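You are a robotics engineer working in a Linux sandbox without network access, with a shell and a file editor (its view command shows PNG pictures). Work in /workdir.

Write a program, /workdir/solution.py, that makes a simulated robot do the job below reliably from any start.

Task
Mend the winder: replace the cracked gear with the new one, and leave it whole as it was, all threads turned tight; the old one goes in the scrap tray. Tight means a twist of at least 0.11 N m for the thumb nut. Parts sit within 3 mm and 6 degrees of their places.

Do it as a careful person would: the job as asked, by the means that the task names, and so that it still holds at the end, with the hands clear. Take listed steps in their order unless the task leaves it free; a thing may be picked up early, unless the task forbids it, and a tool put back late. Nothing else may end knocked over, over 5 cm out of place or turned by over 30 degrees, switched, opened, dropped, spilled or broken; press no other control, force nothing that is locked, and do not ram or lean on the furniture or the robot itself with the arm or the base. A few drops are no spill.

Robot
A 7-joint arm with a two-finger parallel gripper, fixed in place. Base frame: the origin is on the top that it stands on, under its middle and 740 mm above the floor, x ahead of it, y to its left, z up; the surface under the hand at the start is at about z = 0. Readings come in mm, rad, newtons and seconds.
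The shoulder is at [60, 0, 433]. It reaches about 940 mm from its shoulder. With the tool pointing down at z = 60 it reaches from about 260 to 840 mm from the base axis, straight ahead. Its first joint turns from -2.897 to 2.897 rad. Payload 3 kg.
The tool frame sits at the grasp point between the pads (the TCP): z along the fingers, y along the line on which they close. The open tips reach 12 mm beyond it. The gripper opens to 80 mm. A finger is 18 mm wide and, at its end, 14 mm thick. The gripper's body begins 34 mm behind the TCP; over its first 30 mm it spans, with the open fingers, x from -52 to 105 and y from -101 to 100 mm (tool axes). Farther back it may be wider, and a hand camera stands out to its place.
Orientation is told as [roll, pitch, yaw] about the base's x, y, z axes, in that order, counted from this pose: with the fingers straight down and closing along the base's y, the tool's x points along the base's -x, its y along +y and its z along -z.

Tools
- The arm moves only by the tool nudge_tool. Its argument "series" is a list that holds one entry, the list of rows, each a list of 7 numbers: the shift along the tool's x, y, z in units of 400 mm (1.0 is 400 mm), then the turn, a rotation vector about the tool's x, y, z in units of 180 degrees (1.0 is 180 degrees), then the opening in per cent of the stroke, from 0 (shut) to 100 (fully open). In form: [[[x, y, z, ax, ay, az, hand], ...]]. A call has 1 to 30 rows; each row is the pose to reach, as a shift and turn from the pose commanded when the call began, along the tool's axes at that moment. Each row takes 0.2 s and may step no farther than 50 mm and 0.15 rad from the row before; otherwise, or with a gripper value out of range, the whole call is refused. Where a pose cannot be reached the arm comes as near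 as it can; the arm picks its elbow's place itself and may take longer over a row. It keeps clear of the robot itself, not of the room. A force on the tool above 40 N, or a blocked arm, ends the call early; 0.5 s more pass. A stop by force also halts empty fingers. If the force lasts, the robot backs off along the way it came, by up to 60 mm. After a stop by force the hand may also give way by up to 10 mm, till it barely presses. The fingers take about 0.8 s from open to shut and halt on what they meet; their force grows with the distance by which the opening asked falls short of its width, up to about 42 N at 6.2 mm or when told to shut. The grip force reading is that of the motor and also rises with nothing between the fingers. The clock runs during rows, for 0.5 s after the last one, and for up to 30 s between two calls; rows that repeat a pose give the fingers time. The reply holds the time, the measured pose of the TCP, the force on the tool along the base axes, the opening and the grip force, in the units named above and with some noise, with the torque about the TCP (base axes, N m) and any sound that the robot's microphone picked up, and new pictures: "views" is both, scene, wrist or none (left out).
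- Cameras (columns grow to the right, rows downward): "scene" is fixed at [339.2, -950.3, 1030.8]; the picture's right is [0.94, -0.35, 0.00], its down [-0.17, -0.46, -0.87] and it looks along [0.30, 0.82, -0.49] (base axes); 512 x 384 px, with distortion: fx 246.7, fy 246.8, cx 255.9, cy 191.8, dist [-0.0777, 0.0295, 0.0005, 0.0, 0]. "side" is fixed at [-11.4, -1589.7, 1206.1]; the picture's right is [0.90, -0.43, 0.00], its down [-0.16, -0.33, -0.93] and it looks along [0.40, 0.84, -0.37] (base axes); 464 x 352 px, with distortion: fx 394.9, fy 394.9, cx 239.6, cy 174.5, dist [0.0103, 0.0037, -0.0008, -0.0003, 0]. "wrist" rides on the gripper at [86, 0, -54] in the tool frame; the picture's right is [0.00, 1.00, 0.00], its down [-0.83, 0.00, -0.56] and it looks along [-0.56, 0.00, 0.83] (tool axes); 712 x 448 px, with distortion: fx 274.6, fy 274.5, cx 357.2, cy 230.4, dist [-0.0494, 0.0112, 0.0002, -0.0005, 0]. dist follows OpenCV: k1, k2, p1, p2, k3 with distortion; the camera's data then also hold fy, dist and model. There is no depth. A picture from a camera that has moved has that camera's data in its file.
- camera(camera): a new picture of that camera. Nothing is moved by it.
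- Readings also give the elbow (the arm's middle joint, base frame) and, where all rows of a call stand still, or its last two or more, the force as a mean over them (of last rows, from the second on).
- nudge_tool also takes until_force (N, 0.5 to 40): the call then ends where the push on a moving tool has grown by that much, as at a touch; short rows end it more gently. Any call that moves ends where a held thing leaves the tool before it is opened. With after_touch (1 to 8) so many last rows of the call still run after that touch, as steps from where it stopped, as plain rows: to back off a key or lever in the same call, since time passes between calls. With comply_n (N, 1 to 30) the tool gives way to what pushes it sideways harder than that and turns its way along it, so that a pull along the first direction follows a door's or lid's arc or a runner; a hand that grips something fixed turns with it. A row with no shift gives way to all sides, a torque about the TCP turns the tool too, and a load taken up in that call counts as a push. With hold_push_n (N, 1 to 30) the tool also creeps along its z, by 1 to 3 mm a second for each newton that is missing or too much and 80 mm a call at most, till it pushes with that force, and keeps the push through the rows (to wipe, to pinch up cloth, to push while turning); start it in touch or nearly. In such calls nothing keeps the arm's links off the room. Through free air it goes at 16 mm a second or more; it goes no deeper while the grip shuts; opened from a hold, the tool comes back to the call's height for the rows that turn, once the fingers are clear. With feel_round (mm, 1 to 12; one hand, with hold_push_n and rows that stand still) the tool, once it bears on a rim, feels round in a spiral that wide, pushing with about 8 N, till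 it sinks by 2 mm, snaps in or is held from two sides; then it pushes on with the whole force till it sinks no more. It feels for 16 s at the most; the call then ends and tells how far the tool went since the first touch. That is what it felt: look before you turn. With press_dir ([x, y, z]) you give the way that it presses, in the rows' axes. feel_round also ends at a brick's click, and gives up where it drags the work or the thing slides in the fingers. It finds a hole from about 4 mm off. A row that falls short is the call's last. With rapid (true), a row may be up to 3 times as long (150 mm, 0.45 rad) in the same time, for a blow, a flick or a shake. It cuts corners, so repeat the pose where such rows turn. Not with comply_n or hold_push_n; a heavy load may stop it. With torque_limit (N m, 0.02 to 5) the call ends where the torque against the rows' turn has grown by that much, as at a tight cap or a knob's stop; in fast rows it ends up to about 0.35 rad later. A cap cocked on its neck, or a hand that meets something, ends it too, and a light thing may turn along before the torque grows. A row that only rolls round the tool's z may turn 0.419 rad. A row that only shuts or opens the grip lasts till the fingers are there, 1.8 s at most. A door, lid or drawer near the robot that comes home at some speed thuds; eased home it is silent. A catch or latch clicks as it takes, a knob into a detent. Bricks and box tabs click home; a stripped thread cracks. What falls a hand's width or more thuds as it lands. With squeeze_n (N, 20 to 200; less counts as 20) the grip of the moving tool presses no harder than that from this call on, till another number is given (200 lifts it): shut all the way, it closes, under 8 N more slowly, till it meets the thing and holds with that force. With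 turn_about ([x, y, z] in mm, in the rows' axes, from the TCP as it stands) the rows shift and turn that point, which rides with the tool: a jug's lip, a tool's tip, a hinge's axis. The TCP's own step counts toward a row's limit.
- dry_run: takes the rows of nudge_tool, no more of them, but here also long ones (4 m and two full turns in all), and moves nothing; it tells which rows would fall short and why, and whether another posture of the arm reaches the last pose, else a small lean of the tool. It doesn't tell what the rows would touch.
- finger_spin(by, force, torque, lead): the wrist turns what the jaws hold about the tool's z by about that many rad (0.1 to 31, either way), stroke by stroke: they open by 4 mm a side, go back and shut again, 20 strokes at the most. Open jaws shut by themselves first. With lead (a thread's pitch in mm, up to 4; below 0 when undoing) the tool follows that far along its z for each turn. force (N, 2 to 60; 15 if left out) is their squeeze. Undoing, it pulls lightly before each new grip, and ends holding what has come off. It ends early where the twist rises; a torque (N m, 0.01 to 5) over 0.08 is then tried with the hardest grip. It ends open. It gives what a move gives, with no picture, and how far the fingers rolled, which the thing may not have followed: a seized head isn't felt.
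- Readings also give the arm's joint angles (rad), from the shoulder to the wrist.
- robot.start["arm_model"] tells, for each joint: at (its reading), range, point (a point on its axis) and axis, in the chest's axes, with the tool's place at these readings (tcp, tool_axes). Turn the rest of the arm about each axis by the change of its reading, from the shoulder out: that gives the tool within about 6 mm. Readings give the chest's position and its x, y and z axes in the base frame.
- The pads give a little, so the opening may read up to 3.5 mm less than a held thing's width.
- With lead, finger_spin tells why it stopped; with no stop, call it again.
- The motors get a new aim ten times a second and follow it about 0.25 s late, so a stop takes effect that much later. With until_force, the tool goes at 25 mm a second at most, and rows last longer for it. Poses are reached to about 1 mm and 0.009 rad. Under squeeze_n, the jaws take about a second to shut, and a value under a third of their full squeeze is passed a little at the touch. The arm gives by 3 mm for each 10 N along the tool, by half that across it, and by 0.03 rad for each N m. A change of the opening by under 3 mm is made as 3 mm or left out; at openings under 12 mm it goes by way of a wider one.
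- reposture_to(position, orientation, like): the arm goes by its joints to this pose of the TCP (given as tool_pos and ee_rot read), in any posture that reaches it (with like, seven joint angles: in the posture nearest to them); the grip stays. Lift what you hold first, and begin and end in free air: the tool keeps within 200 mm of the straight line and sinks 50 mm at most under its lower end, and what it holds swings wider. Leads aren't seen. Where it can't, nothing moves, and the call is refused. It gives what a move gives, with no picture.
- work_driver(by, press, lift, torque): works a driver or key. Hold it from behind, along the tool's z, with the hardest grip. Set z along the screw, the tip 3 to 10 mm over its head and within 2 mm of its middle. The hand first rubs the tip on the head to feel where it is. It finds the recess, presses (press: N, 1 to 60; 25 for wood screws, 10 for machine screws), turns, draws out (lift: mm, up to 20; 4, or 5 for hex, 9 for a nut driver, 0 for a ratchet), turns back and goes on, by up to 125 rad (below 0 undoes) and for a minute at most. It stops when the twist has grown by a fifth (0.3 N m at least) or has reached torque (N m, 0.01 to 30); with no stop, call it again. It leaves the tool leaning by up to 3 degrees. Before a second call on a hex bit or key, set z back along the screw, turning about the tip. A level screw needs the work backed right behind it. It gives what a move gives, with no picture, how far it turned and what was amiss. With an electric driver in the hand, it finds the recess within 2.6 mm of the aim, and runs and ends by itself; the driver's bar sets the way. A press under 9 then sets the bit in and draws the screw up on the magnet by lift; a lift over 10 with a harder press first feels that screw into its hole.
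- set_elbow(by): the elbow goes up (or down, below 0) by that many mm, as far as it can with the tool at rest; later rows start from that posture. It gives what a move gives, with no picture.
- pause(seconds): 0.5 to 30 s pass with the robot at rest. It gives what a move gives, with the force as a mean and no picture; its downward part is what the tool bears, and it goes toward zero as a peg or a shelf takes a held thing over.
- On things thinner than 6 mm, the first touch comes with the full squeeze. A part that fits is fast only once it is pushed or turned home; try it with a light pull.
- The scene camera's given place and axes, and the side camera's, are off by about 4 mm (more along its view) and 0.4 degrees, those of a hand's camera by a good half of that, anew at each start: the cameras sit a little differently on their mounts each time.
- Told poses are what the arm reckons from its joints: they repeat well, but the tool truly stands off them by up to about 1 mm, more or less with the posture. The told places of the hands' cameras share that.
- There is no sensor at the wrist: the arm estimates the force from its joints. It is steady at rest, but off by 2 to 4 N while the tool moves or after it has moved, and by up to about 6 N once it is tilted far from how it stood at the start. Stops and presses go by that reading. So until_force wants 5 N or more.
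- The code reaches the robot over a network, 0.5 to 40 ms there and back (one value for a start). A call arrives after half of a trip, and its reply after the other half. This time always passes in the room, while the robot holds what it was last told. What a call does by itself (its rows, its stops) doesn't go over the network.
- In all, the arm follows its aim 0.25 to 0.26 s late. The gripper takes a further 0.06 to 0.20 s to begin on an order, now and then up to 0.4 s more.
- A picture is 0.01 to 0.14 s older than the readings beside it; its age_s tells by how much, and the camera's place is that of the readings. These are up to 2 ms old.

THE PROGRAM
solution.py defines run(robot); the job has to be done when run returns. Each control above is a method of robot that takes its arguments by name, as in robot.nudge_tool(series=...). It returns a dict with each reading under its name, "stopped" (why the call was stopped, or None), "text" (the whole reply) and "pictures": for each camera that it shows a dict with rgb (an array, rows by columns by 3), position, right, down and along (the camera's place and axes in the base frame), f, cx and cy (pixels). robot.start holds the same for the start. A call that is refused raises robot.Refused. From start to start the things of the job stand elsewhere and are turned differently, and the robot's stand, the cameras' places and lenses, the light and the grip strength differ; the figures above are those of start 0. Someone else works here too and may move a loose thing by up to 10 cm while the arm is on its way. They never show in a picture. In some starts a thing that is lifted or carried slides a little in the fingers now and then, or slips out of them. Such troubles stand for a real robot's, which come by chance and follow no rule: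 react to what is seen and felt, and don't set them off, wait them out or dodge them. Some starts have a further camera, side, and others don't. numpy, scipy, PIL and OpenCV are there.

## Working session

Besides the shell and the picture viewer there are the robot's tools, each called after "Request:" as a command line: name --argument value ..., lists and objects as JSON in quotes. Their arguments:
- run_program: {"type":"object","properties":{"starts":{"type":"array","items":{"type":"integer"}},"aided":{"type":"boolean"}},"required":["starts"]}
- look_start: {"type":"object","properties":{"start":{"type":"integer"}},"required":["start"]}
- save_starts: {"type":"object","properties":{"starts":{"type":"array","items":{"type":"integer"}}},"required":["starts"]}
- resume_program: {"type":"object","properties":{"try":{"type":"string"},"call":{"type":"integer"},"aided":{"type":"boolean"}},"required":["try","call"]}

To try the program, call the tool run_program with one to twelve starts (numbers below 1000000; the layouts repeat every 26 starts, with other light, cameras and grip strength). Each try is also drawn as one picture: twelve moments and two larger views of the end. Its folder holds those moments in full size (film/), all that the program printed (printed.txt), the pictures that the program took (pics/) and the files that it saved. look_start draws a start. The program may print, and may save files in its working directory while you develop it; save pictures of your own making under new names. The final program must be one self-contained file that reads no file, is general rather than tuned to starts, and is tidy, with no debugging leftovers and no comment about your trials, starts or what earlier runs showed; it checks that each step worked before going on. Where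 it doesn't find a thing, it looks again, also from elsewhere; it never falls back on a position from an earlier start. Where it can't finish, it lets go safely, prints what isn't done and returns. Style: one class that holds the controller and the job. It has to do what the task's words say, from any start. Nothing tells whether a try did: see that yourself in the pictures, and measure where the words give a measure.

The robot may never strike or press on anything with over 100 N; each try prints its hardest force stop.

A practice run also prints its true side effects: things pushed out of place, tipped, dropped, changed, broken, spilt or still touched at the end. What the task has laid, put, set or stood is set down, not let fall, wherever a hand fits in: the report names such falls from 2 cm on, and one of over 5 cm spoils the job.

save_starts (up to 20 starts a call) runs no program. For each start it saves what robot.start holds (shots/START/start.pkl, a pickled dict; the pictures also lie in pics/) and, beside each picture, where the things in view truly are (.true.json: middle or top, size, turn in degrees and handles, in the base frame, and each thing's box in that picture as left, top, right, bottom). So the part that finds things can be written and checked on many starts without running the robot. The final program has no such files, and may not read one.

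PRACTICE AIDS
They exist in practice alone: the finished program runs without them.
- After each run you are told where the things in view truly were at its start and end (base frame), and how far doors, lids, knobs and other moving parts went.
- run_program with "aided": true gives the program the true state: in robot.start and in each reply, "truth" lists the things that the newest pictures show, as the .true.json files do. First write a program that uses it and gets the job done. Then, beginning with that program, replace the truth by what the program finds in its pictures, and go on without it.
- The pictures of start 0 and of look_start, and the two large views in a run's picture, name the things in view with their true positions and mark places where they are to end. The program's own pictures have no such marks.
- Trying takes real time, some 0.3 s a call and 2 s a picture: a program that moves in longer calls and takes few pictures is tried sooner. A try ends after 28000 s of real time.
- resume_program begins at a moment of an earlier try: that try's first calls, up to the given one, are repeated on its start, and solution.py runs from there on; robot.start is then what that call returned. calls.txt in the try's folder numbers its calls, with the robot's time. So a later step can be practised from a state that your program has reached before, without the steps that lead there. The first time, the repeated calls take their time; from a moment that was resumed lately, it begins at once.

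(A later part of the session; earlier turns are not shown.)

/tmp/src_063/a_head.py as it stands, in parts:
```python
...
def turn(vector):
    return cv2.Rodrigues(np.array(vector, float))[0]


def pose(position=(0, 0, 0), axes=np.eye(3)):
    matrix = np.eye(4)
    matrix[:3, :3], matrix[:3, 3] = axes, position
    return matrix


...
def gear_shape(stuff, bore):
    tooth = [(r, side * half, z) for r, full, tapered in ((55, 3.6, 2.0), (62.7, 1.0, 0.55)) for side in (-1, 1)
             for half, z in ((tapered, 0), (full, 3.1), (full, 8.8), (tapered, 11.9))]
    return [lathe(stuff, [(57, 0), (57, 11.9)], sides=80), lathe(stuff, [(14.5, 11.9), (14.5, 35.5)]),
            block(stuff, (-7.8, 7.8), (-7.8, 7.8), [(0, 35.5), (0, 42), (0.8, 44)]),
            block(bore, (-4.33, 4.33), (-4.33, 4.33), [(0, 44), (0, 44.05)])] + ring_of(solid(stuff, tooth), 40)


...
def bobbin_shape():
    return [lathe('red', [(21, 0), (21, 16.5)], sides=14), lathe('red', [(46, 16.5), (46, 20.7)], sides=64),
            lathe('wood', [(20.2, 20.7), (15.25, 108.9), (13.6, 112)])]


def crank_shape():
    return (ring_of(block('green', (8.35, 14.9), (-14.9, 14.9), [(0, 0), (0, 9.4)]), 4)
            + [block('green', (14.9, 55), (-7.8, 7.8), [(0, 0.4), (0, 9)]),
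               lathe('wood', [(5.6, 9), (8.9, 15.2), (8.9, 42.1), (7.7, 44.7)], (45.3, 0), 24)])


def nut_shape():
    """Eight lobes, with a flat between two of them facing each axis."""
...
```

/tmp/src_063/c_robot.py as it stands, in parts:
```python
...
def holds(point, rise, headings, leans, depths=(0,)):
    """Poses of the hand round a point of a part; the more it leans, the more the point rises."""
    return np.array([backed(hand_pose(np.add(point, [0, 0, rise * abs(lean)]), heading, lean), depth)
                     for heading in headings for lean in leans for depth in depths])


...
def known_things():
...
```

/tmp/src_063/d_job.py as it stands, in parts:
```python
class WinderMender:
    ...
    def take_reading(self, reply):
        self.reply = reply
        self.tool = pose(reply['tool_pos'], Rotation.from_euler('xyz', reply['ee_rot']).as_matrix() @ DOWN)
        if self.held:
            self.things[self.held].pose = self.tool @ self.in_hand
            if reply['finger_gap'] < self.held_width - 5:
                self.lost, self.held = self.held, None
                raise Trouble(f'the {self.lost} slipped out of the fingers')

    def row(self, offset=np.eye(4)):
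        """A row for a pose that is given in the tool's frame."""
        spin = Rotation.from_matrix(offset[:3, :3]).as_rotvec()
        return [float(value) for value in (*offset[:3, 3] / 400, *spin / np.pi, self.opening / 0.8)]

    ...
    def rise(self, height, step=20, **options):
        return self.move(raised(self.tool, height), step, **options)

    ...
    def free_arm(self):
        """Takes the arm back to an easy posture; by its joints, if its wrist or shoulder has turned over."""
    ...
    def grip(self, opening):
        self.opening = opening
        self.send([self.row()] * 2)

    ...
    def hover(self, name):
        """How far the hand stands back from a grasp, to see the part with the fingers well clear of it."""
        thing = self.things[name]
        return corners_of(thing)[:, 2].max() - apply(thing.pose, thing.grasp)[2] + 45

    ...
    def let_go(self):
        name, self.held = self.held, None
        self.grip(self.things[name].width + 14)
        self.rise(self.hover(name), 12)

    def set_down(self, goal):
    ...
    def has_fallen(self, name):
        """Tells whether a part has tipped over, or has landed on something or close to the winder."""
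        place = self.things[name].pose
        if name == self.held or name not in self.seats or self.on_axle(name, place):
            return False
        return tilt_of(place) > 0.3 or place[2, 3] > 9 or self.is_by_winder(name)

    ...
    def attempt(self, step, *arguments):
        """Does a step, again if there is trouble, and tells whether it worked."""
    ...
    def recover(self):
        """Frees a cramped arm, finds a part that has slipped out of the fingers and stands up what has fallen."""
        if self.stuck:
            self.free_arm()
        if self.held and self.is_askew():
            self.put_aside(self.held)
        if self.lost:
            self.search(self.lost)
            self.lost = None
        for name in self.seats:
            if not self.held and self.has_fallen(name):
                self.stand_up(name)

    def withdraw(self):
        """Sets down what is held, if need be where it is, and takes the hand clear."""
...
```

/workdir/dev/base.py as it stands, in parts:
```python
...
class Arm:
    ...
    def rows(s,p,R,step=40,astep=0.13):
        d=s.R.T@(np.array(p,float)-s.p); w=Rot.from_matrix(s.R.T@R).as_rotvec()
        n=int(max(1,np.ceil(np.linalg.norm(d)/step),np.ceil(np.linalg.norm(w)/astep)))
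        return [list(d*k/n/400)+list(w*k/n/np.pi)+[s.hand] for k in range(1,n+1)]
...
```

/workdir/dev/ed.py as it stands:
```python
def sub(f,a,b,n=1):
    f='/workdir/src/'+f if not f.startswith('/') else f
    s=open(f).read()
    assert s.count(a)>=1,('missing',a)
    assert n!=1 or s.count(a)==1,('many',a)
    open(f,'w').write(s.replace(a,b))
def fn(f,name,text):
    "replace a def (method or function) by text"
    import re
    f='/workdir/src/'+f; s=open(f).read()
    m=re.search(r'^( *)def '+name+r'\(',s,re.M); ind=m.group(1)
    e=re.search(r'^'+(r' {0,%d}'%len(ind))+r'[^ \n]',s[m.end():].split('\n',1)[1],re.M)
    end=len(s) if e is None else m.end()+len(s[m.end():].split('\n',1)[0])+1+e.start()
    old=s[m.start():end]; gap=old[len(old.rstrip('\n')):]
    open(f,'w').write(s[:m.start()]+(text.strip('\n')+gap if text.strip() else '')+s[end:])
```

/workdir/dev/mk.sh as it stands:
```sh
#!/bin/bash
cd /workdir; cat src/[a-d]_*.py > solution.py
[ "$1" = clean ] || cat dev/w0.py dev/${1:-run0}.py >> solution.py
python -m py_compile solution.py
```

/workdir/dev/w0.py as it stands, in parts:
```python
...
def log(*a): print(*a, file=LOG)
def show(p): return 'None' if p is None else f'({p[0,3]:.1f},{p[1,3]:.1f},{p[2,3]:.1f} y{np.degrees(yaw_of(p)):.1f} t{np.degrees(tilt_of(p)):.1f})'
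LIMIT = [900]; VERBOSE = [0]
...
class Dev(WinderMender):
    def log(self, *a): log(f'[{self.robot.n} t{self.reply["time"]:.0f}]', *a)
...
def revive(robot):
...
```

```bash
cd /workdir && sed -n 266,283p src/d_job.py; echo ...; awk '/def pick/,/def reckon_pinion/' src/d_job.py; awk '/def has_fallen/,/def draw_nearer/' src/d_job.py
```

```text
    def search(self, name):
        """Looks for a thing round its last place, then farther out, then all over the table."""
        place = self.things[name].pose[:3, 3]
        self.rise(max(180 - self.tool[2, 3], 0))
        if self.examine(name, place, 130) or self.examine(name, place, 260):
            return
        for view in self.overviews():
            glimpse = self.seek(name, view, view.camera[:3, 3], 450)
            if glimpse.match > 0.6 * FOUND and self.examine(name, glimpse.pose[:3, 3], 80):
                return
        raise Trouble(f'the {name} was not found')

    def examine(self, name, middle, radius):
        """Looks at a place from three sides and tells whether a thing lies there, whichever way up."""
        thing, across = self.things[name], turn([0, 0, bearing_of(middle)]) @ [0, 100, 0]
        views = [self.overview(middle + side * across, 120 + radius * 0.8) for side in (-1, 1, 0)]
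        if name == 'tray':
...
    def pick(self, name, goals):
        thing, fallen = self.things[name], self.has_fallen(name)
        if self.held:
            self.put_aside(self.held)
        for _ in range(4):
            if name == 'new gear' and radius_of(thing.pose[:3, 3]) > REACH:
                self.draw_nearer(name)
            grasp, expected = self.plan_grasp(name, goals), thing.pose
            self.grip(thing.gape)
            self.blocked.append(grasp)  # It stays there if the arm is stopped on the way.
            self.travel(backed(grasp, self.hover(name)))
            self.blocked.pop()
            if self.locate(name):
                better = thing.pose @ np.linalg.inv(expected) @ grasp
                if apart(better, grasp)[0] < 8 and self.close_in(name, better):
                    self.take_hold(name)
                    return self.lift_out(name)
            if self.has_fallen(name) != fallen:
                raise Trouble(f'the {name} lies differently')
        raise Trouble(f'the fingers did not get round the {name}')

    def close_in(self, name, grasp):
        """Puts the open fingers round a part and tells whether it is between them."""
        thing = self.things[name]
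        if not self.move(grasp, 4, until_force=8):
            result = self.measure(name, [self.look()])
            shift = apply(result.pose, thing.grasp) - apply(thing.pose, thing.grasp)
            if result.match >= FOUND and np.linalg.norm(shift) < 5:
                thing.pose, miss = result.pose, grasp[:3, 3] + shift - self.tool[:3, 3]
                if np.linalg.norm(miss[:2]) > 0.8:
                    self.move(pose(miss) @ self.tool)
                return True
        self.blocked.append(grasp)
        self.move(backed(grasp, self.hover(name)), 15)
        return False

    def take_hold(self, name):
        thing = self.things[name]
        self.grip(0)
        self.held_width = self.reply['finger_gap']
        if not 0.55 * thing.width < self.held_width < thing.width + 4:
            raise Trouble(f'the fingers missed the {name}')
        if name == 'bobbin' and self.on_axle(name, thing.pose):
            self.reckon_pinion()
        self.held, self.in_hand = name, np.linalg.inv(self.tool) @ thing.pose
        self.measure_load()

    def reckon_pinion(self):
    def has_fallen(self, name):
        """Tells whether a part has tipped over, or has landed on something or close to the winder."""
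        place = self.things[name].pose
        if name == self.held or name not in self.seats or self.on_axle(name, place):
            return False
        return tilt_of(place) > 0.3 or place[2, 3] > 9 or self.is_by_winder(name)

    def is_by_winder(self, name):
        x, y = (np.linalg.inv(self.things['plate'].pose) @ self.things[name].pose)[:2, 3]
        return np.hypot(x - np.clip(x, GUIDE[0], 0), y) < 100

    def next_rests(self, name, may_lie=True):
        """Poses on a clear patch for a fallen part: nearer to upright, or as it lies if that is much easier."""
        thing = self.things[name]
        tilt, up = tilt_of(thing.pose), np.cross(thing.pose[2, :3], [0, 0, 1])
        hinge = max((hold[:3, 1] for hold in thing.slanted), key=up.dot)
        left = max(tilt - np.clip(tilt - thing.steady, 0.9, 1.35), 0)
        goals = self.free_places(name, pose(axes=turn(hinge * left)))
        if may_lie and tilt > 0.3:
            lying = [goal for goal in self.free_places(name, pose(axes=thing.pose[:3, :3]))
                     if np.cos(np.arctan2(goal[1, 2], goal[0, 2]) - bearing_of(goal[:3, 3])) < -0.4]
            if self.least_effort(name, goals) > self.least_effort(name, lying) + 8:
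                return lying
        return goals

    def is_hemmed_in(self, name):
        """Tells whether a fallen part would be much easier to take with the crank and the bobbin off."""
        goals = self.next_rests(name)
        return self.least_effort(name, goals) > self.least_effort(name, goals, 'crank', 'bobbin') + 15

    def stand_up(self, name):
        """Tips a fallen part upright in stages, on a clear patch."""
        for other in ('crank', 'bobbin'):
            if name == 'nut' and self.is_fitted(other) and self.is_by_winder(name) and self.is_hemmed_in(name):
                self.put_aside(other)
        for stage in range(4):
            goals = self.next_rests(name, stage == 0)
            self.pick(name, goals)
            self.set_down(self.carry(goals, 32)[0])
            if not self.has_fallen(name):
                return
        raise Trouble(f'the {name} does not stand up')

    def is_askew(self):
        """Tells whether the load sits too crookedly in the fingers to be fitted."""
        lean, offset = np.pi - tilt_of(self.in_hand), np.linalg.norm(self.in_hand[:2, 3])
        return lean > 0.09 or offset > 2.5 if self.held == 'nut' else lean > 0.65

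    def is_fitted(self, name):
        return self.held != name and self.on_axle(name, self.things[name].pose)

    def draw_nearer(self, name):
```

```bash
cd /workdir && bash dev/mk.sh clean && wc -l solution.py && (python -m pyflakes solution.py; python -m pycodestyle --max-line-length=120 solution.py) 2>&1 | head; grep -n -i -E "open\(|pickle|truth|import os|start [0-9]|trial|debug|\.json" solution.py; grep -n "#" solution.py; grep -n "print(" solution.py; tail -5 solution.py; md5sum solution.py; cp solution.py /tmp/final_064.py
```

```text
1714 solution.py
python3.13: No module named pyflakes
python3.13: No module named pycodestyle
24:# Poses
66:# Shapes: a shape is a list of convex bodies, each of one stuff
192:# Maps of the table
224:# Pictures
575:# The robot
717:# The job's things
815:    # Moving
920:            if np.linalg.norm(spin - before) > 1:  # Past half a turn: keep on the same way round.
924:    # The map
982:    # Seeing
1162:    # Taking and putting
1207:            self.blocked.append(grasp)  # It stays there if the arm is stopped on the way.
1433:    # Fitting parts
1489:    # The nut
1598:    # The job
1584:        print(f'The nut holds a twist of {twist:.2f} N m.')
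1677:                print(f'Trouble: {trouble}.')
1710:        print('Not done: ' + ', '.join(step[0] for step in steps) + '.' if steps else 'The winder is mended.')
        print('Not done: ' + ', '.join(step[0] for step in steps) + '.' if steps else 'The winder is mended.')


def run(robot):
    WinderMender(robot).mend()
15a23c199e33142f7985b5c5173252ae  solution.py
```

Request:
run_program --starts '[417,419,421,423,425,427,429,431,433,435,437,439]'

```text
start 417: the program ran to its end; ended at 754 s after 444 calls; force stops 0; side effects: none; picture: runs/064_start417/film.png
truly, at the start (base frame, mm): new gear middle [828.0, -272.0, 22.0], turned 103.0 degrees; bobbin middle [534.0, -160.0, 77.0], turned 0.0 degrees; crank middle [637.0, -160.0, 78.0], turned 0.0 degrees; thumb nut middle [615.0, -160.0, 76.0], turned 0.0 degrees; cracked gear middle [615.0, -160.0, 43.0], turned 0.0 degrees; scrap tray top [140.0, -240.0, 4.0], turned 0.0 degrees; leaflet middle [409.0, 79.0, 133.0], turned -1.0 degrees
truly, at the end (base frame, mm): new gear middle [615.0, -160.0, 43.0], turned 88.0 degrees; bobbin middle [534.0, -160.0, 77.0], turned 61.0 degrees; crank middle [637.0, -160.0, 78.0], turned -3.0 degrees; thumb nut middle [615.0, -160.0, 76.0], turned 65.0 degrees; cracked gear middle [139.0, -241.0, 26.0], turned -67.0 degrees; scrap tray top [140.0, -240.0, 4.0], turned 0.0 degrees; leaflet middle [409.0, 79.0, 133.0], turned -1.0 degrees
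Trouble: the bobbin slipped out of the fingers.
The nut holds a twist of 0.27 N m.
The winder is mended.

start 419: the program ran to its end; ended at 634 s after 354 calls; force stops 0; side effects: none; picture: runs/064_start419/film.png
truly, at the start (base frame, mm): new gear middle [686.0, 351.0, 22.0], turned -174.0 degrees; bobbin middle [420.0, 194.0, 77.0], turned 45.0 degrees; crank middle [493.0, 266.0, 78.0], turned 45.0 degrees; thumb nut middle [477.0, 251.0, 76.0], turned 45.0 degrees; cracked gear middle [477.0, 251.0, 43.0], turned 45.0 degrees; scrap tray top [198.0, -141.0, 4.0], turned 45.0 degrees; scrap tray middle [198.0, -141.0, 11.0], turned 45.0 degrees
truly, at the end (base frame, mm): new gear middle [477.0, 251.0, 43.0], turned -136.0 degrees; bobbin middle [420.0, 194.0, 77.0], turned 49.0 degrees; crank middle [493.0, 266.0, 77.0], turned 44.0 degrees; thumb nut middle [477.0, 251.0, 76.0], turned 21.0 degrees; cracked gear middle [213.0, -140.0, 26.0], turned -22.0 degrees; scrap tray top [198.0, -141.0, 4.0], turned 45.0 degrees; leaflet middle [291.0, 399.0, 133.0], turned 41.0 degrees
The nut holds a twist of 0.49 N m.
The winder is mended.

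start 421: the program ran to its end; ended at 707 s after 415 calls; force stops 0; side effects: none; picture: runs/064_start421/film.png
truly, at the start (base frame, mm): new gear middle [856.0, -275.0, 22.0], turned 139.0 degrees; bobbin middle [534.0, -160.0, 77.0], turned 0.0 degrees; crank middle [637.0, -160.0, 78.0], turned 0.0 degrees; thumb nut middle [615.0, -160.0, 76.0], turned 0.0 degrees; cracked gear middle [615.0, -160.0, 43.0], turned 0.0 degrees; scrap tray top [140.0, -240.0, 4.0], turned 0.0 degrees; leaflet middle [420.0, 44.0, 133.0], turned 0.0 degrees
truly, at the end (base frame, mm): new gear middle [615.0, -160.0, 43.0], turned -179.0 degrees; bobbin middle [534.0, -160.0, 77.0], turned -2.0 degrees; crank middle [636.0, -159.0, 78.0], turned 0.0 degrees; thumb nut middle [615.0, -160.0, 76.0], turned 66.0 degrees; cracked gear middle [139.0, -239.0, 26.0], turned -45.0 degrees; scrap tray top [140.0, -240.0, 4.0], turned 0.0 degrees; leaflet middle [420.0, 44.0, 133.0], turned 0.0 degrees
The nut holds a twist of 0.34 N m.
The winder is mended.

start 423: the program ran to its end; ended at 417 s after 346 calls; force stops 0; side effects: none; picture: runs/064_start423/film.png
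truly, at the start (base frame, mm): new gear middle [828.0, -373.0, 22.0], turned 154.0 degrees; bobbin middle [534.0, -260.0, 77.0], turned 0.0 degrees; crank middle [637.0, -260.0, 78.0], turned 0.0 degrees; thumb nut middle [615.0, -260.0, 76.0], turned 0.0 degrees; cracked gear middle [615.0, -260.0, 43.0], turned 0.0 degrees; scrap tray top [140.0, -340.0, 4.0], turned 0.0 degrees; leaflet middle [424.0, -38.0, 133.0], turned -5.0 degrees
truly, at the end (base frame, mm): new gear middle [828.0, -373.0, 22.0], turned 154.0 degrees; bobbin middle [534.0, -260.0, 77.0], turned -11.0 degrees; crank middle [662.0, -153.0, 14.0], turned -92.0 degrees; thumb nut middle [532.0, -388.0, 9.0], turned -23.0 degrees; cracked gear middle [615.0, -260.0, 43.0], turned 4.0 degrees; scrap tray top [140.0, -340.0, 4.0], turned 0.0 degrees; leaflet middle [424.0, -38.0, 133.0], turned -5.0 degrees; weaving cone middle [910.0, 90.0, 75.0], turned 0.0 degrees
Trouble: the crank slipped out of the fingers.
Trouble: the fingers did not get round the crank.
Trouble: the fingers did not get round the crank.
Trouble: the fingers did not get round the crank.
Trouble: the crank is out of reach.
Trouble: the crank is out of reach.
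Trouble: the crank is out of reach.
Trouble: the crank is out of reach.
Not done: take the crank off, take the bobbin off, scrap the old gear, fit the new gear, fit the bobbin, fit the crank, screw the nut on, check the tray, check the winder.

start 425: the program ran to its end; ended at 658 s after 396 calls; force stops 0; side effects: none; picture: runs/064_start425/film.png
truly, at the start (base frame, mm): new gear middle [745.0, 391.0, 22.0], turned 45.0 degrees; bobbin middle [420.0, 123.0, 77.0], turned 45.0 degrees; crank middle [493.0, 196.0, 78.0], turned 45.0 degrees; thumb nut middle [477.0, 180.0, 76.0], turned 45.0 degrees; cracked gear middle [477.0, 180.0, 43.0], turned 45.0 degrees; scrap tray top [198.0, -212.0, 4.0], turned 45.0 degrees; leaflet middle [258.0, 334.0, 133.0], turned 60.0 degrees
truly, at the end (base frame, mm): new gear middle [477.0, 180.0, 43.0], turned 45.0 degrees; bobbin middle [420.0, 123.0, 77.0], turned 43.0 degrees; crank middle [492.0, 196.0, 78.0], turned 45.0 degrees; thumb nut middle [477.0, 180.0, 76.0], turned 111.0 degrees; cracked gear middle [198.0, -211.0, 26.0], turned -45.0 degrees; scrap tray top [198.0, -212.0, 4.0], turned 45.0 degrees; leaflet middle [258.0, 334.0, 133.0], turned 60.0 degrees
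The nut holds a twist of 0.33 N m.
The winder is mended.

start 427: the program ran to its end; ended at 687 s after 386 calls; force stops 0; side effects: none; picture: runs/064_start427/film.png
truly, at the start (base frame, mm): new gear middle [236.0, -133.0, 22.0], turned -56.0 degrees; bobbin middle [358.0, 160.0, 77.0], turned -135.0 degrees; crank middle [285.0, 87.0, 78.0], turned -135.0 degrees; cracked gear middle [301.0, 103.0, 43.0], turned -135.0 degrees; scrap tray top [580.0, 495.0, 4.0], turned -135.0 degrees; leaflet middle [659.0, 73.0, 133.0], turned -123.0 degrees; weaving cone middle [339.0, -354.0, 75.0], turned -135.0 degrees
truly, at the end (base frame, mm): new gear middle [300.0, 102.0, 43.0], turned -45.0 degrees; bobbin middle [358.0, 160.0, 77.0], turned -136.0 degrees; crank middle [286.0, 87.0, 78.0], turned -135.0 degrees; thumb nut middle [301.0, 103.0, 76.0], turned -69.0 degrees; cracked gear middle [581.0, 495.0, 26.0], turned -112.0 degrees; scrap tray top [580.0, 495.0, 4.0], turned -135.0 degrees; leaflet middle [659.0, 73.0, 133.0], turned -123.0 degrees
The nut holds a twist of 0.53 N m.
Trouble: the arm did not get through.
The winder is mended.

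start 429: the program ran to its end; ended at 654 s after 372 calls; force stops 0; side effects: none; picture: runs/064_start429/film.png
truly, at the start (base frame, mm): new gear middle [773.0, 285.0, 22.0], turned -46.0 degrees; bobbin middle [455.0, 158.0, 77.0], turned 45.0 degrees; crank middle [528.0, 231.0, 78.0], turned 45.0 degrees; thumb nut middle [513.0, 216.0, 76.0], turned 45.0 degrees; cracked gear middle [513.0, 216.0, 43.0], turned 45.0 degrees; scrap tray top [233.0, -177.0, 4.0], turned 45.0 degrees; scrap tray middle [233.0, -177.0, 11.0], turned 45.0 degrees
truly, at the end (base frame, mm): new gear middle [512.0, 216.0, 43.0], turned -44.0 degrees; bobbin middle [456.0, 158.0, 77.0], turned 42.0 degrees; crank middle [527.0, 231.0, 78.0], turned 45.0 degrees; thumb nut middle [513.0, 216.0, 76.0], turned 111.0 degrees; cracked gear middle [233.0, -178.0, 26.0], turned -23.0 degrees; scrap tray top [233.0, -177.0, 4.0], turned 45.0 degrees; leaflet middle [332.0, 364.0, 133.0], turned 36.0 degrees
The nut holds a twist of 0.32 N m.
The winder is mended.

start 431: the program ran to its end; ended at 637 s after 363 calls; force stops 0; side effects: none; picture: runs/064_start431/film.png
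truly, at the start (base frame, mm): new gear middle [831.0, -240.0, 22.0], turned -81.0 degrees; bobbin middle [534.0, -160.0, 77.0], turned 0.0 degrees; crank middle [637.0, -160.0, 78.0], turned 0.0 degrees; thumb nut middle [615.0, -160.0, 76.0], turned 0.0 degrees; cracked gear middle [615.0, -160.0, 43.0], turned 0.0 degrees; scrap tray top [140.0, -240.0, 4.0], turned 0.0 degrees; leaflet middle [409.0, 84.0, 133.0], turned 7.0 degrees
truly, at the end (base frame, mm): new gear middle [615.0, -160.0, 43.0], turned -91.0 degrees; bobbin middle [534.0, -160.0, 77.0], turned 1.0 degrees; crank middle [636.0, -160.0, 78.0], turned -1.0 degrees; thumb nut middle [615.0, -160.0, 76.0], turned 65.0 degrees; cracked gear middle [140.0, -239.0, 26.0], turned -45.0 degrees; scrap tray top [140.0, -240.0, 4.0], turned 0.0 degrees; leaflet middle [409.0, 84.0, 133.0], turned 7.0 degrees
The nut holds a twist of 0.43 N m.
The winder is mended.

start 433: the program ran to its end; ended at 656 s after 365 calls; force stops 0; side effects: none; picture: runs/064_start433/film.png
truly, at the start (base frame, mm): new gear middle [308.0, 784.0, 22.0], turned 113.0 degrees; bobbin middle [210.0, 484.0, 77.0], turned 90.0 degrees; crank middle [210.0, 586.0, 78.0], turned 90.0 degrees; thumb nut middle [210.0, 565.0, 76.0], turned 90.0 degrees; cracked gear middle [210.0, 565.0, 43.0], turned 90.0 degrees; scrap tray top [290.0, 90.0, 4.0], turned 90.0 degrees; leaflet middle [-49.0, 426.0, 133.0], turned 106.0 degrees; weaving cone middle [-140.0, 860.0, 75.0], turned 90.0 degrees
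truly, at the end (base frame, mm): new gear middle [210.0, 565.0, 43.0], turned 89.0 degrees; bobbin middle [210.0, 484.0, 77.0], turned 91.0 degrees; crank middle [210.0, 586.0, 78.0], turned 89.0 degrees; thumb nut middle [210.0, 565.0, 76.0], turned 156.0 degrees; cracked gear middle [291.0, 88.0, 26.0], turned 22.0 degrees; scrap tray top [290.0, 90.0, 4.0], turned 90.0 degrees; leaflet middle [-49.0, 426.0, 133.0], turned 106.0 degrees
The nut holds a twist of 0.38 N m.
The winder is mended.

start 435: the program ran to its end; ended at 697 s after 418 calls; force stops 0; side effects: none; picture: runs/064_start435/film.png
truly, at the start (base frame, mm): new gear middle [802.0, -201.0, 22.0], turned 24.0 degrees; bobbin middle [484.0, -260.0, 77.0], turned 0.0 degrees; crank middle [587.0, -260.0, 78.0], turned 0.0 degrees; thumb nut middle [565.0, -260.0, 76.0], turned 0.0 degrees; cracked gear middle [565.0, -260.0, 43.0], turned 0.0 degrees; scrap tray top [90.0, -340.0, 4.0], turned 0.0 degrees; leaflet middle [482.0, -13.0, 133.0], turned 2.0 degrees; weaving cone middle [860.0, 90.0, 75.0], turned 0.0 degrees
truly, at the end (base frame, mm): new gear middle [565.0, -260.0, 43.0], turned 89.0 degrees; bobbin middle [484.0, -260.0, 77.0], turned 2.0 degrees; crank middle [587.0, -260.0, 78.0], turned -1.0 degrees; thumb nut middle [565.0, -260.0, 76.0], turned 68.0 degrees; cracked gear middle [90.0, -339.0, 26.0], turned -66.0 degrees; scrap tray top [90.0, -340.0, 4.0], turned 0.0 degrees; leaflet middle [482.0, -13.0, 133.0], turned 2.0 degrees
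The nut holds a twist of 0.40 N m.
The winder is mended.

start 437: the program ran to its end; ended at 680 s after 400 calls; force stops 0; side effects: none; picture: runs/064_start437/film.png
truly, at the start (base frame, mm): new gear middle [847.0, -182.0, 22.0], turned 164.0 degrees; bobbin middle [484.0, -160.0, 77.0], turned 0.0 degrees; crank middle [587.0, -160.0, 78.0], turned 0.0 degrees; thumb nut middle [565.0, -160.0, 76.0], turned 0.0 degrees; cracked gear middle [565.0, -160.0, 43.0], turned 0.0 degrees; scrap tray top [90.0, -240.0, 4.0], turned 0.0 degrees; leaflet middle [435.0, 79.0, 133.0], turned 9.0 degrees
truly, at the end (base frame, mm): new gear middle [565.0, -160.0, 43.0], turned 175.0 degrees; bobbin middle [484.0, -160.0, 77.0], turned 11.0 degrees; crank middle [586.0, -161.0, 78.0], turned -5.0 degrees; thumb nut middle [565.0, -160.0, 76.0], turned 67.0 degrees; cracked gear middle [91.0, -241.0, 26.0], turned -68.0 degrees; scrap tray top [90.0, -240.0, 4.0], turned 0.0 degrees; leaflet middle [435.0, 79.0, 133.0], turned 9.0 degrees
Trouble: the crank does not go onto its axle.
The nut holds a twist of 0.44 N m.
The winder is mended.

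start 439: the program ran to its end; ended at 285 s after 185 calls; force stops 8, the hardest at 67 N; side effects: none; picture: runs/064_start439/film.png
truly, at the start (base frame, mm): new gear middle [811.0, -380.0, 22.0], turned 64.0 degrees; bobbin middle [534.0, -260.0, 77.0], turned 0.0 degrees; crank middle [637.0, -260.0, 78.0], turned 0.0 degrees; thumb nut middle [615.0, -260.0, 76.0], turned 0.0 degrees; cracked gear middle [615.0, -260.0, 43.0], turned 0.0 degrees; scrap tray top [140.0, -340.0, 4.0], turned 0.0 degrees; leaflet middle [379.0, 72.0, 133.0], turned 0.0 degrees
truly, at the end (base frame, mm): new gear middle [811.0, -380.0, 22.0], turned 64.0 degrees; bobbin middle [532.0, -131.0, 56.0], turned 21.0 degrees; crank middle [533.0, -387.0, 23.0], turned -23.0 degrees; thumb nut middle [692.0, -132.0, 9.0], turned 23.0 degrees; cracked gear middle [615.0, -260.0, 43.0], turned 2.0 degrees; scrap tray top [140.0, -340.0, 4.0], turned 0.0 degrees; leaflet middle [379.0, 72.0, 133.0], turned 0.0 degrees
Trouble: the cracked gear slipped out of the fingers.
Trouble: the arm did not get through.
Trouble: the arm did not get through.
Trouble: the arm did not get through.
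Trouble: the arm did not get through.
Trouble: the arm did not get through.
Trouble: the arm did not get through.
Trouble: the arm did not get through.
Not done: scrap the old gear, fit the new gear, fit the bobbin, fit the crank, screw the nut on, check the tray, check the winder.
```

View /workdir/runs/064_start439/film.png

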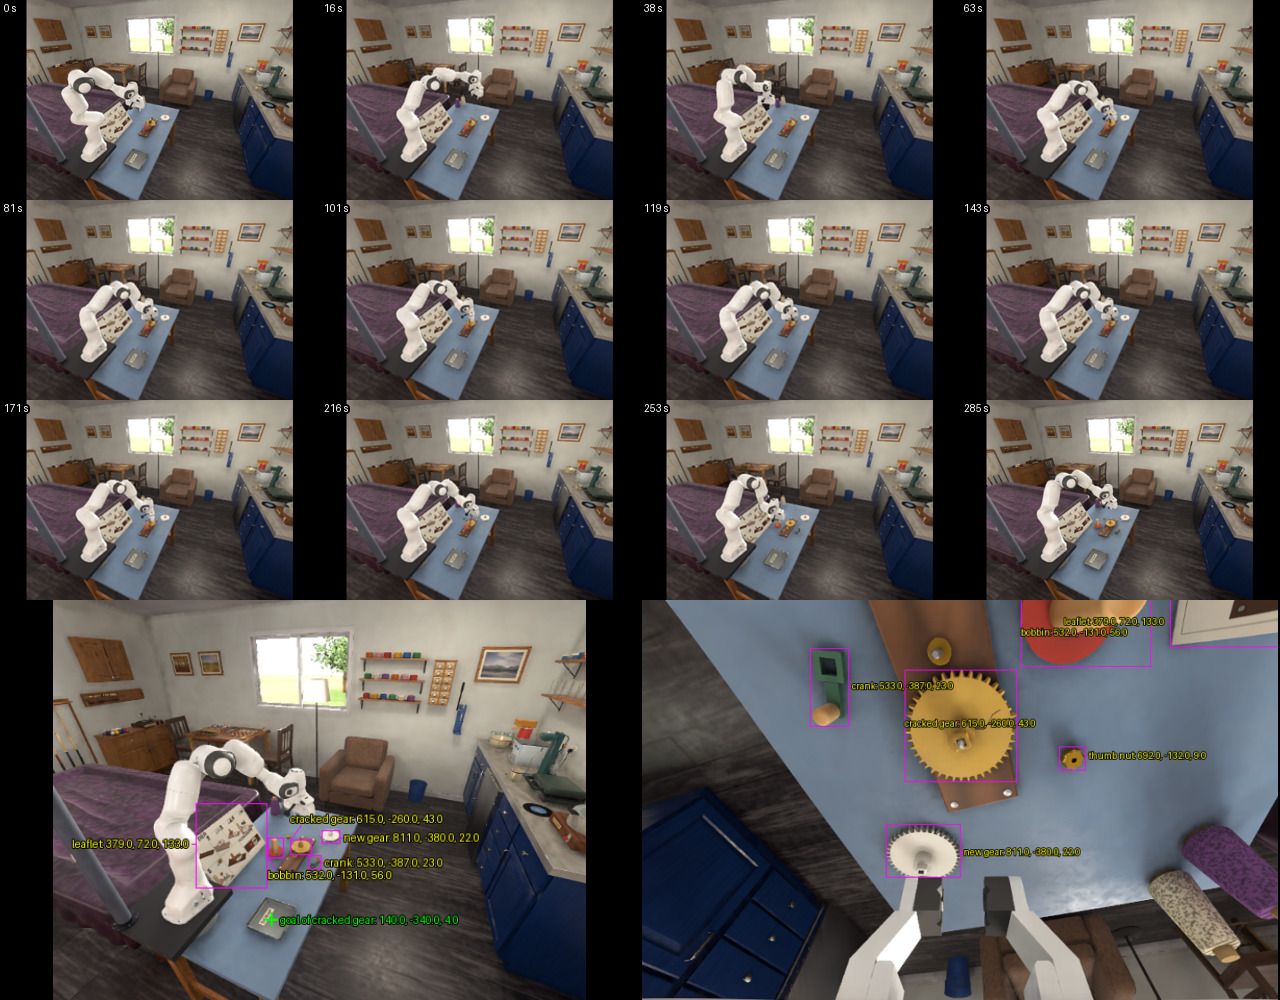

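View /workdir/runs/064_start423/film.png

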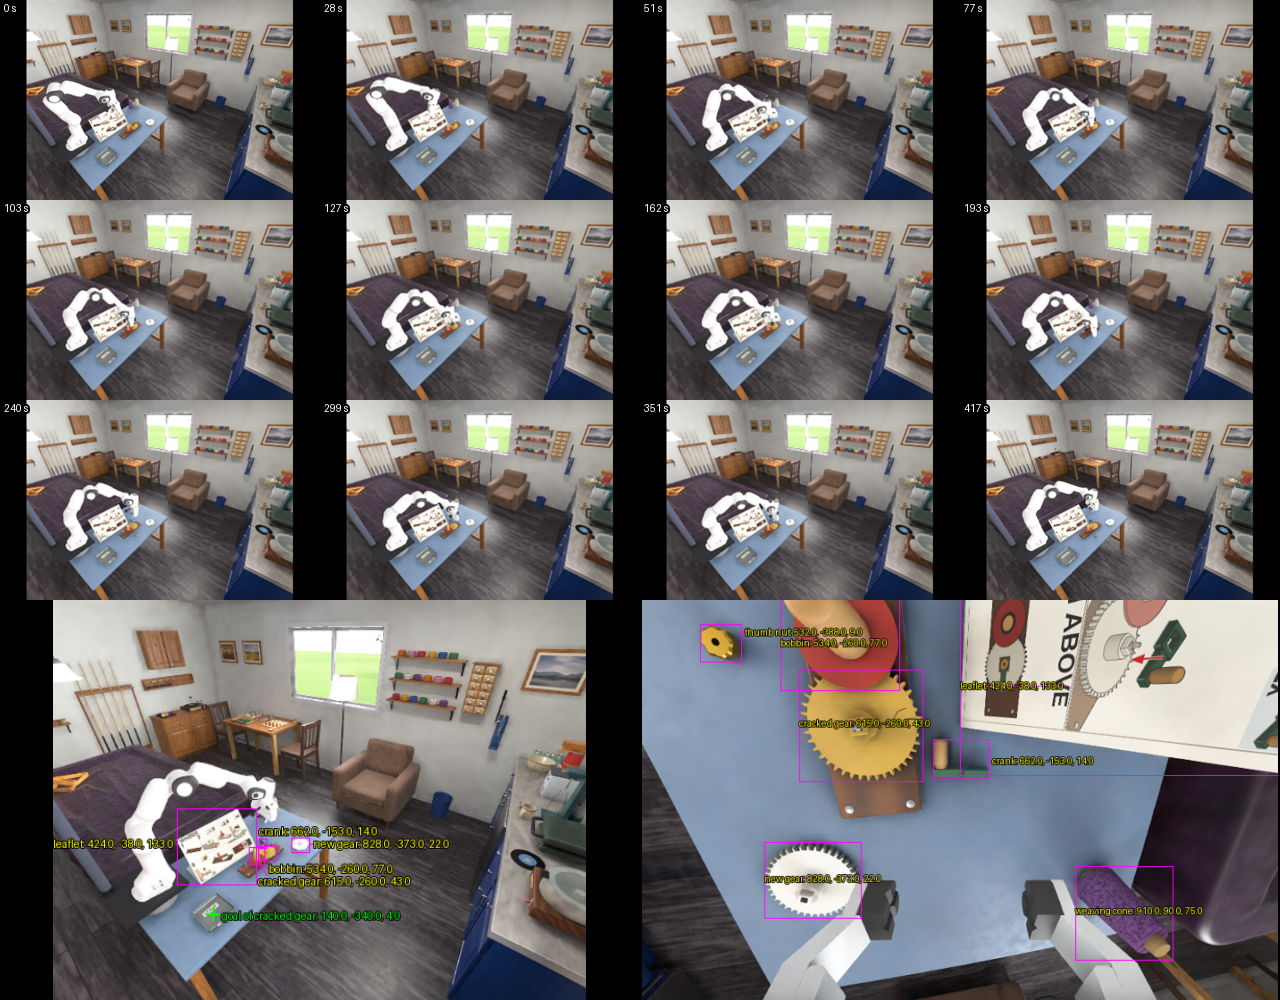

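```bash
cd /workdir && ls runs/064_start439 runs/064_start439/pics | tail -22 | tr '\n' ' '; tail -32 runs/064_start439/calls.txt | cut -c1-230
```

```text
169_wrist.json 169_wrist.png 175_wrist.json 175_wrist.png 180_wrist.json 180_wrist.png 182_wrist.json 182_wrist.png 185_wrist.json 185_wrist.png 186_wrist.json 186_wrist.png 191_wrist.json 191_wrist.png 197_wrist.json 197_wrist.png 202_wrist.json 202_wrist.png 205_wrist.json 205_wrist.png 207_wrist.json 207_wrist.png 154 241.1 s nudge_tool
155 242.3 s nudge_tool
156 246.8 s nudge_tool
157 247.0 s dry_run
158 249.6 s nudge_tool
159 250.5 s nudge_tool
160 251.2 s nudge_tool
161 253.2 s nudge_tool
162 255.4 s nudge_tool
163 256.5 s nudge_tool
164 258.2 s nudge_tool
165 258.9 s nudge_tool
166 259.5 s dry_run
167 260.8 s nudge_tool
168 262.4 s nudge_tool
169 263.1 s nudge_tool
170 263.8 s nudge_tool
171 267.8 s nudge_tool
172 268.5 s nudge_tool
173 270.2 s nudge_tool
174 270.9 s nudge_tool
175 274.8 s nudge_tool
176 275.7 s nudge_tool
177 276.6 s nudge_tool
178 277.5 s nudge_tool
179 278.4 s nudge_tool
180 279.2 s nudge_tool
181 280.1 s nudge_tool
182 281.0 s nudge_tool
183 281.9 s nudge_tool
184 283.1 s nudge_tool
185 285.4 s nudge_tool
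```

```bash
cd /workdir && python - <<'E'
import sys; sys.path.insert(0,'dev')
from ed import *
sub('d_job.py',"if reply['finger_gap'] < self.held_width - 5:","if reply['finger_gap'] < 0.45 * self.held_width:")
sub('d_job.py',"""        if not 0.55 * thing.width < self.held_width < thing.width + 4:
""","""        if self.held_width < 7 or abs(self.held_width - thing.width) > 4 and not self.has_fallen(name):
""")
sub('d_job.py',"""        if self.stuck:
            self.free_arm()
""","""        if not self.held and not self.opening:  # Empty fingers may have shut on an axle.
            self.grip(self.reply['finger_gap'] + 14)
            self.rise(40, 5, until_force=12)
        if self.stuck:
            self.free_arm()
""")
sub('d_job.py',"""        self.grip(self.things[name].width + 14)
        self.rise(self.hover(name), 12)
""","""        self.grip(self.held_width + 14)
        self.rise(self.hover(name), 12)
""")
E
awk '/^def holds/,/^def tipped/' src/c_robot.py
```

```text
def holds(point, rise, headings, leans, depths=(0,)):
    """Poses of the hand round a point of a part; the more it leans, the more the point rises."""
    return np.array([backed(hand_pose(np.add(point, [0, 0, rise * abs(lean)]), heading, lean), depth)
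                     for heading in headings for lean in leans for depth in depths])


def part(shape, seat, entry, grasp, width, gape, symmetry, usual, slanted, steady):
    """A part of the winder.

    seat: its place on the plate; entry: how far above that it meets its axle; grasp, width, gape: where the fingers
    close, on what width and from what opening; symmetry: how many of its yaws are as good as one another; usual,
    slanted: its holds when it stands and when it has fallen; steady: the tilt from which it rights itself.
    """
    return Record(shape=shape, seat=np.array(seat, float), entry=entry, grasp=np.array(grasp, float), width=width,
                  gape=gape, symmetry=symmetry, usual=usual, slanted=slanted, steady=steady, pose=None)


def known_things():
    any_way, flats, leans = np.arange(-12, 12) * np.pi / 12, (np.arange(8) + 0.5) * np.pi / 4, (0, -0.3, -0.55)
    hub, spindle, handle, lobes, slants = (0, 0, 26), (0, 0, 95), (45.3, 0, 35), (0, 0, 18), np.linspace(-3, 3, 41)
    by_ends = pose([0, 0, 9], turn([np.pi / 2, 0, 0])) @ holds((0, 0, 0), 0, (0, np.pi), slants, (5, 8))
    gear = (0, 0, 21), 54, hub, 29.5, 54, 4, holds(hub, 6, any_way, leans), holds(hub, 6, any_way, slants[16:25]), 0.5
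    things = {
        'cracked gear': part(gear_shape('yellow', 'hole'), *gear),
        'new gear': part(gear_shape('white', 'bore'), *gear),
        'bobbin': part(bobbin_shape(), (-81, 0, 21), 49, spindle, 32, 56, 1, holds(spindle, 0, any_way, [0]),
                       holds(spindle, -6, any_way, slants, (0, 5)), 0.25),
        'crank': part(crank_shape(), (0, 0, 56.3), 18.5, handle, 17.5, 42, 1,
                      holds(handle, -6, any_way[5:20], (*leans, 0.3, 0.55)),
                      holds(handle, -6, any_way, slants, (0, 5, 9)), 0.27),
        'nut': part(nut_shape(), (0, 0, 67), 8, lobes, 25.4, 41, 8, holds(lobes, 0, flats, [0]),
                    np.concatenate([holds(lobes, -5.5, flats, slants, (0, 4, 8)), by_ends]), 0.5),
        'plate': Record(shape=plate_shape(), symmetry=1, pose=None),
        'guide': Record(shape=[lathe('steel', [(13, 18.5), (13, 92)], GUIDE, 8)], pose=None),
        'tray': Record(shape=tray_shape(), symmetry=1, pose=None),
        'leaflet': Record(shape=leaflet_shape(), pose=None)}
    whole = sum((moved(things[name].shape, at_rest(name, things[name].seat)) for name in FITTED), plate_shape())
    return dict(things, winder=Record(shape=whole, symmetry=1, pose=None))


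def tipped(angle):
```

```bash
cd /workdir && python - <<'E'
import sys; sys.path.insert(0,'dev')
from ed import *
sub('c_robot.py','''def part(shape, seat,''','''def edgewise(point, leans, depths):
    """Poses of the hand that close along a part's axis."""
    return pose(point, turn([np.pi / 2, 0, 0])) @ holds((0, 0, 0), 0, (0, np.pi), leans, depths)


def part(shape, seat,''')
sub('c_robot.py','''    slanted: its holds when it stands and when it has fallen; steady: the tilt from which it rights itself.
''','''    slanted: its holds when it stands, and sets of holds for when it has fallen; steady: the tilt from which it
    rights itself.
''')
sub('c_robot.py','''                  gape=gape, symmetry=symmetry, usual=usual, slanted=slanted, steady=steady, pose=None)''','''                  gape=gape, symmetry=symmetry, usual=usual, slanted=np.concatenate(slanted), steady=steady, pose=None)''')
s=open('src/c_robot.py').read()
a=s.index("    by_ends = pose"); b=s.index("        'plate': Record(")
s=s[:a]+'''    ring, steep, level = (0, 0, 4.7), slants[np.abs(np.sin(slants)) < 0.6], slants[np.abs(np.cos(slants)) < 0.6]
    gear = (0, 0, 21), 54, hub, 29.5, 54, 4, holds(hub, 6, any_way, leans), [holds(hub, 6, any_way, slants[16:25])], 0.5
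    things = {
        'cracked gear': part(gear_shape('yellow', 'hole'), *gear),
        'new gear': part(gear_shape('white', 'bore'), *gear),
        'bobbin': part(bobbin_shape(), (-81, 0, 21), 49, spindle, 32, 56, 1, holds(spindle, 0, any_way, [0]),
                       [holds(spindle, -6, any_way, slants, (0, 5)), holds((0, 0, 62), 0, any_way, level, [3])], 0.25),
        'crank': part(crank_shape(), (0, 0, 56.3), 18.5, handle, 17.5, 42, 1,
                      holds(handle, -6, any_way[5:20], (*leans, 0.3, 0.55)),
                      [holds(handle, -6, any_way, slants, (0, 5, 9)), holds(ring, 0, (0, np.pi), slants, (4, 9)),
                       edgewise(ring, steep, (4, 12)), edgewise((18, 0, 4.7), steep, (4, 9))], 0.27),
        'nut': part(nut_shape(), (0, 0, 67), 8, lobes, 25.4, 41, 8, holds(lobes, 0, flats, [0]),
                    [holds(lobes, -5.5, flats, slants, (0, 4, 8)), edgewise((0, 0, 9), slants, (5, 8))], 0.5),
'''+s[b:]
open('src/c_robot.py','w').write(s)
E
cat > dev/x3.py <<'E'

class Slipper(Dev):
    due = None
    def take_hold(self, name):
        super().take_hold(name)
        key = (self.step_no, name)
        self.due = None
        if key not in self.done and self.rng.random() < CHANCE:
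            self.due = int(self.rng.integers(3, 36))
        self.done.add(key)
    def let_go(self): self.due = None; super().let_go()
    def set_down(self, g): self.due = None; super().set_down(g)
    def measure_load(self):
        if self.due is not None and self.reply['time'] > self.t_hold + 0 and self.carried: self.due = None
        return super().measure_load()
    t_hold = 0; carried = False
    def travel(self, t):
        super().travel(t)
        self.due = None
    def send(self, rows, **o):
        if self.held and self.due is not None and len(rows) > 1:
            if self.due >= len(rows) - 1: self.due = max(self.due - len(rows), 0)
            else:
                k, name, self.due = self.due, self.held, None
                wide = (self.held_width + 5) / 0.8
                self.held = None
                if k: super().send(rows[:k], **{})
                self.things[name].pose = self.tool @ self.in_hand
                step = np.array(rows[k][:3]) - (np.array(rows[k - 1][:3]) if k else 0)
                super().send([[*map(float, step * i * 0.5), 0, 0, 0, wide] for i in (1, 2)])
                self.log('DROP', name, show(self.things[name].pose), 'row', k, 'd %.0f' % np.linalg.norm((self.things[name].pose - self.seats[name])[:2, 3]))
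                self.held = name
                return super().send([self.row()] * 2) or True
        return super().send(rows, **o)
CHANCE = 0.7
def run(robot):
    LIMIT[0] = 2500
    m, first = revive(robot); m.__class__ = Slipper; m.done = set()
    m.rng = np.random.default_rng(int(os.getcwd().split('start')[-1]))
    m.tighten_nut = lambda: m.rise(60) or m.grip(40)
    def tighten(): m.grip(38); m.rise(60)
    m.tighten_nut = tighten
    steps = m.steps()[first:10]; m.step_no = first
    while steps and m.attempt(*steps[0][1:]): steps.pop(0); m.step_no += 1
    m.withdraw()
    print('LEFT', [s[0] for s in steps]); m.log('LEFT', [s[0] for s in steps])
E
sed -i '/def measure_load(self):/,/t_hold = 0; carried/d; /m.tighten_nut = lambda/d' dev/x3.py; cat dev/x3.py | head -20; bash dev/mk.sh x3; awk 'length>120' src/*.py; python - <<'E'
import sys; sys.path.insert(0,'/workdir/dev')
from lib import *
for n,t in known_things().items():
    if hasattr(t,'slanted'): print(n,len(t.slanted))
E
```

```text
class Slipper(Dev):
    due = None
    def take_hold(self, name):
        super().take_hold(name)
        key = (self.step_no, name)
        self.due = None
        if key not in self.done and self.rng.random() < CHANCE:
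            self.due = int(self.rng.integers(3, 36))
        self.done.add(key)
    def let_go(self): self.due = None; super().let_go()
    def set_down(self, g): self.due = None; super().set_down(g)
    def travel(self, t):
        super().travel(t)
        self.due = None
    def send(self, rows, **o):
        if self.held and self.due is not None and len(rows) > 1:
            if self.due >= len(rows) - 1: self.due = max(self.due - len(rows), 0)
            else:
                k, name, self.due = self.due, self.held, None
cracked gear 216
new gear 216
bobbin 2352
crank 3252
nut 1148
```

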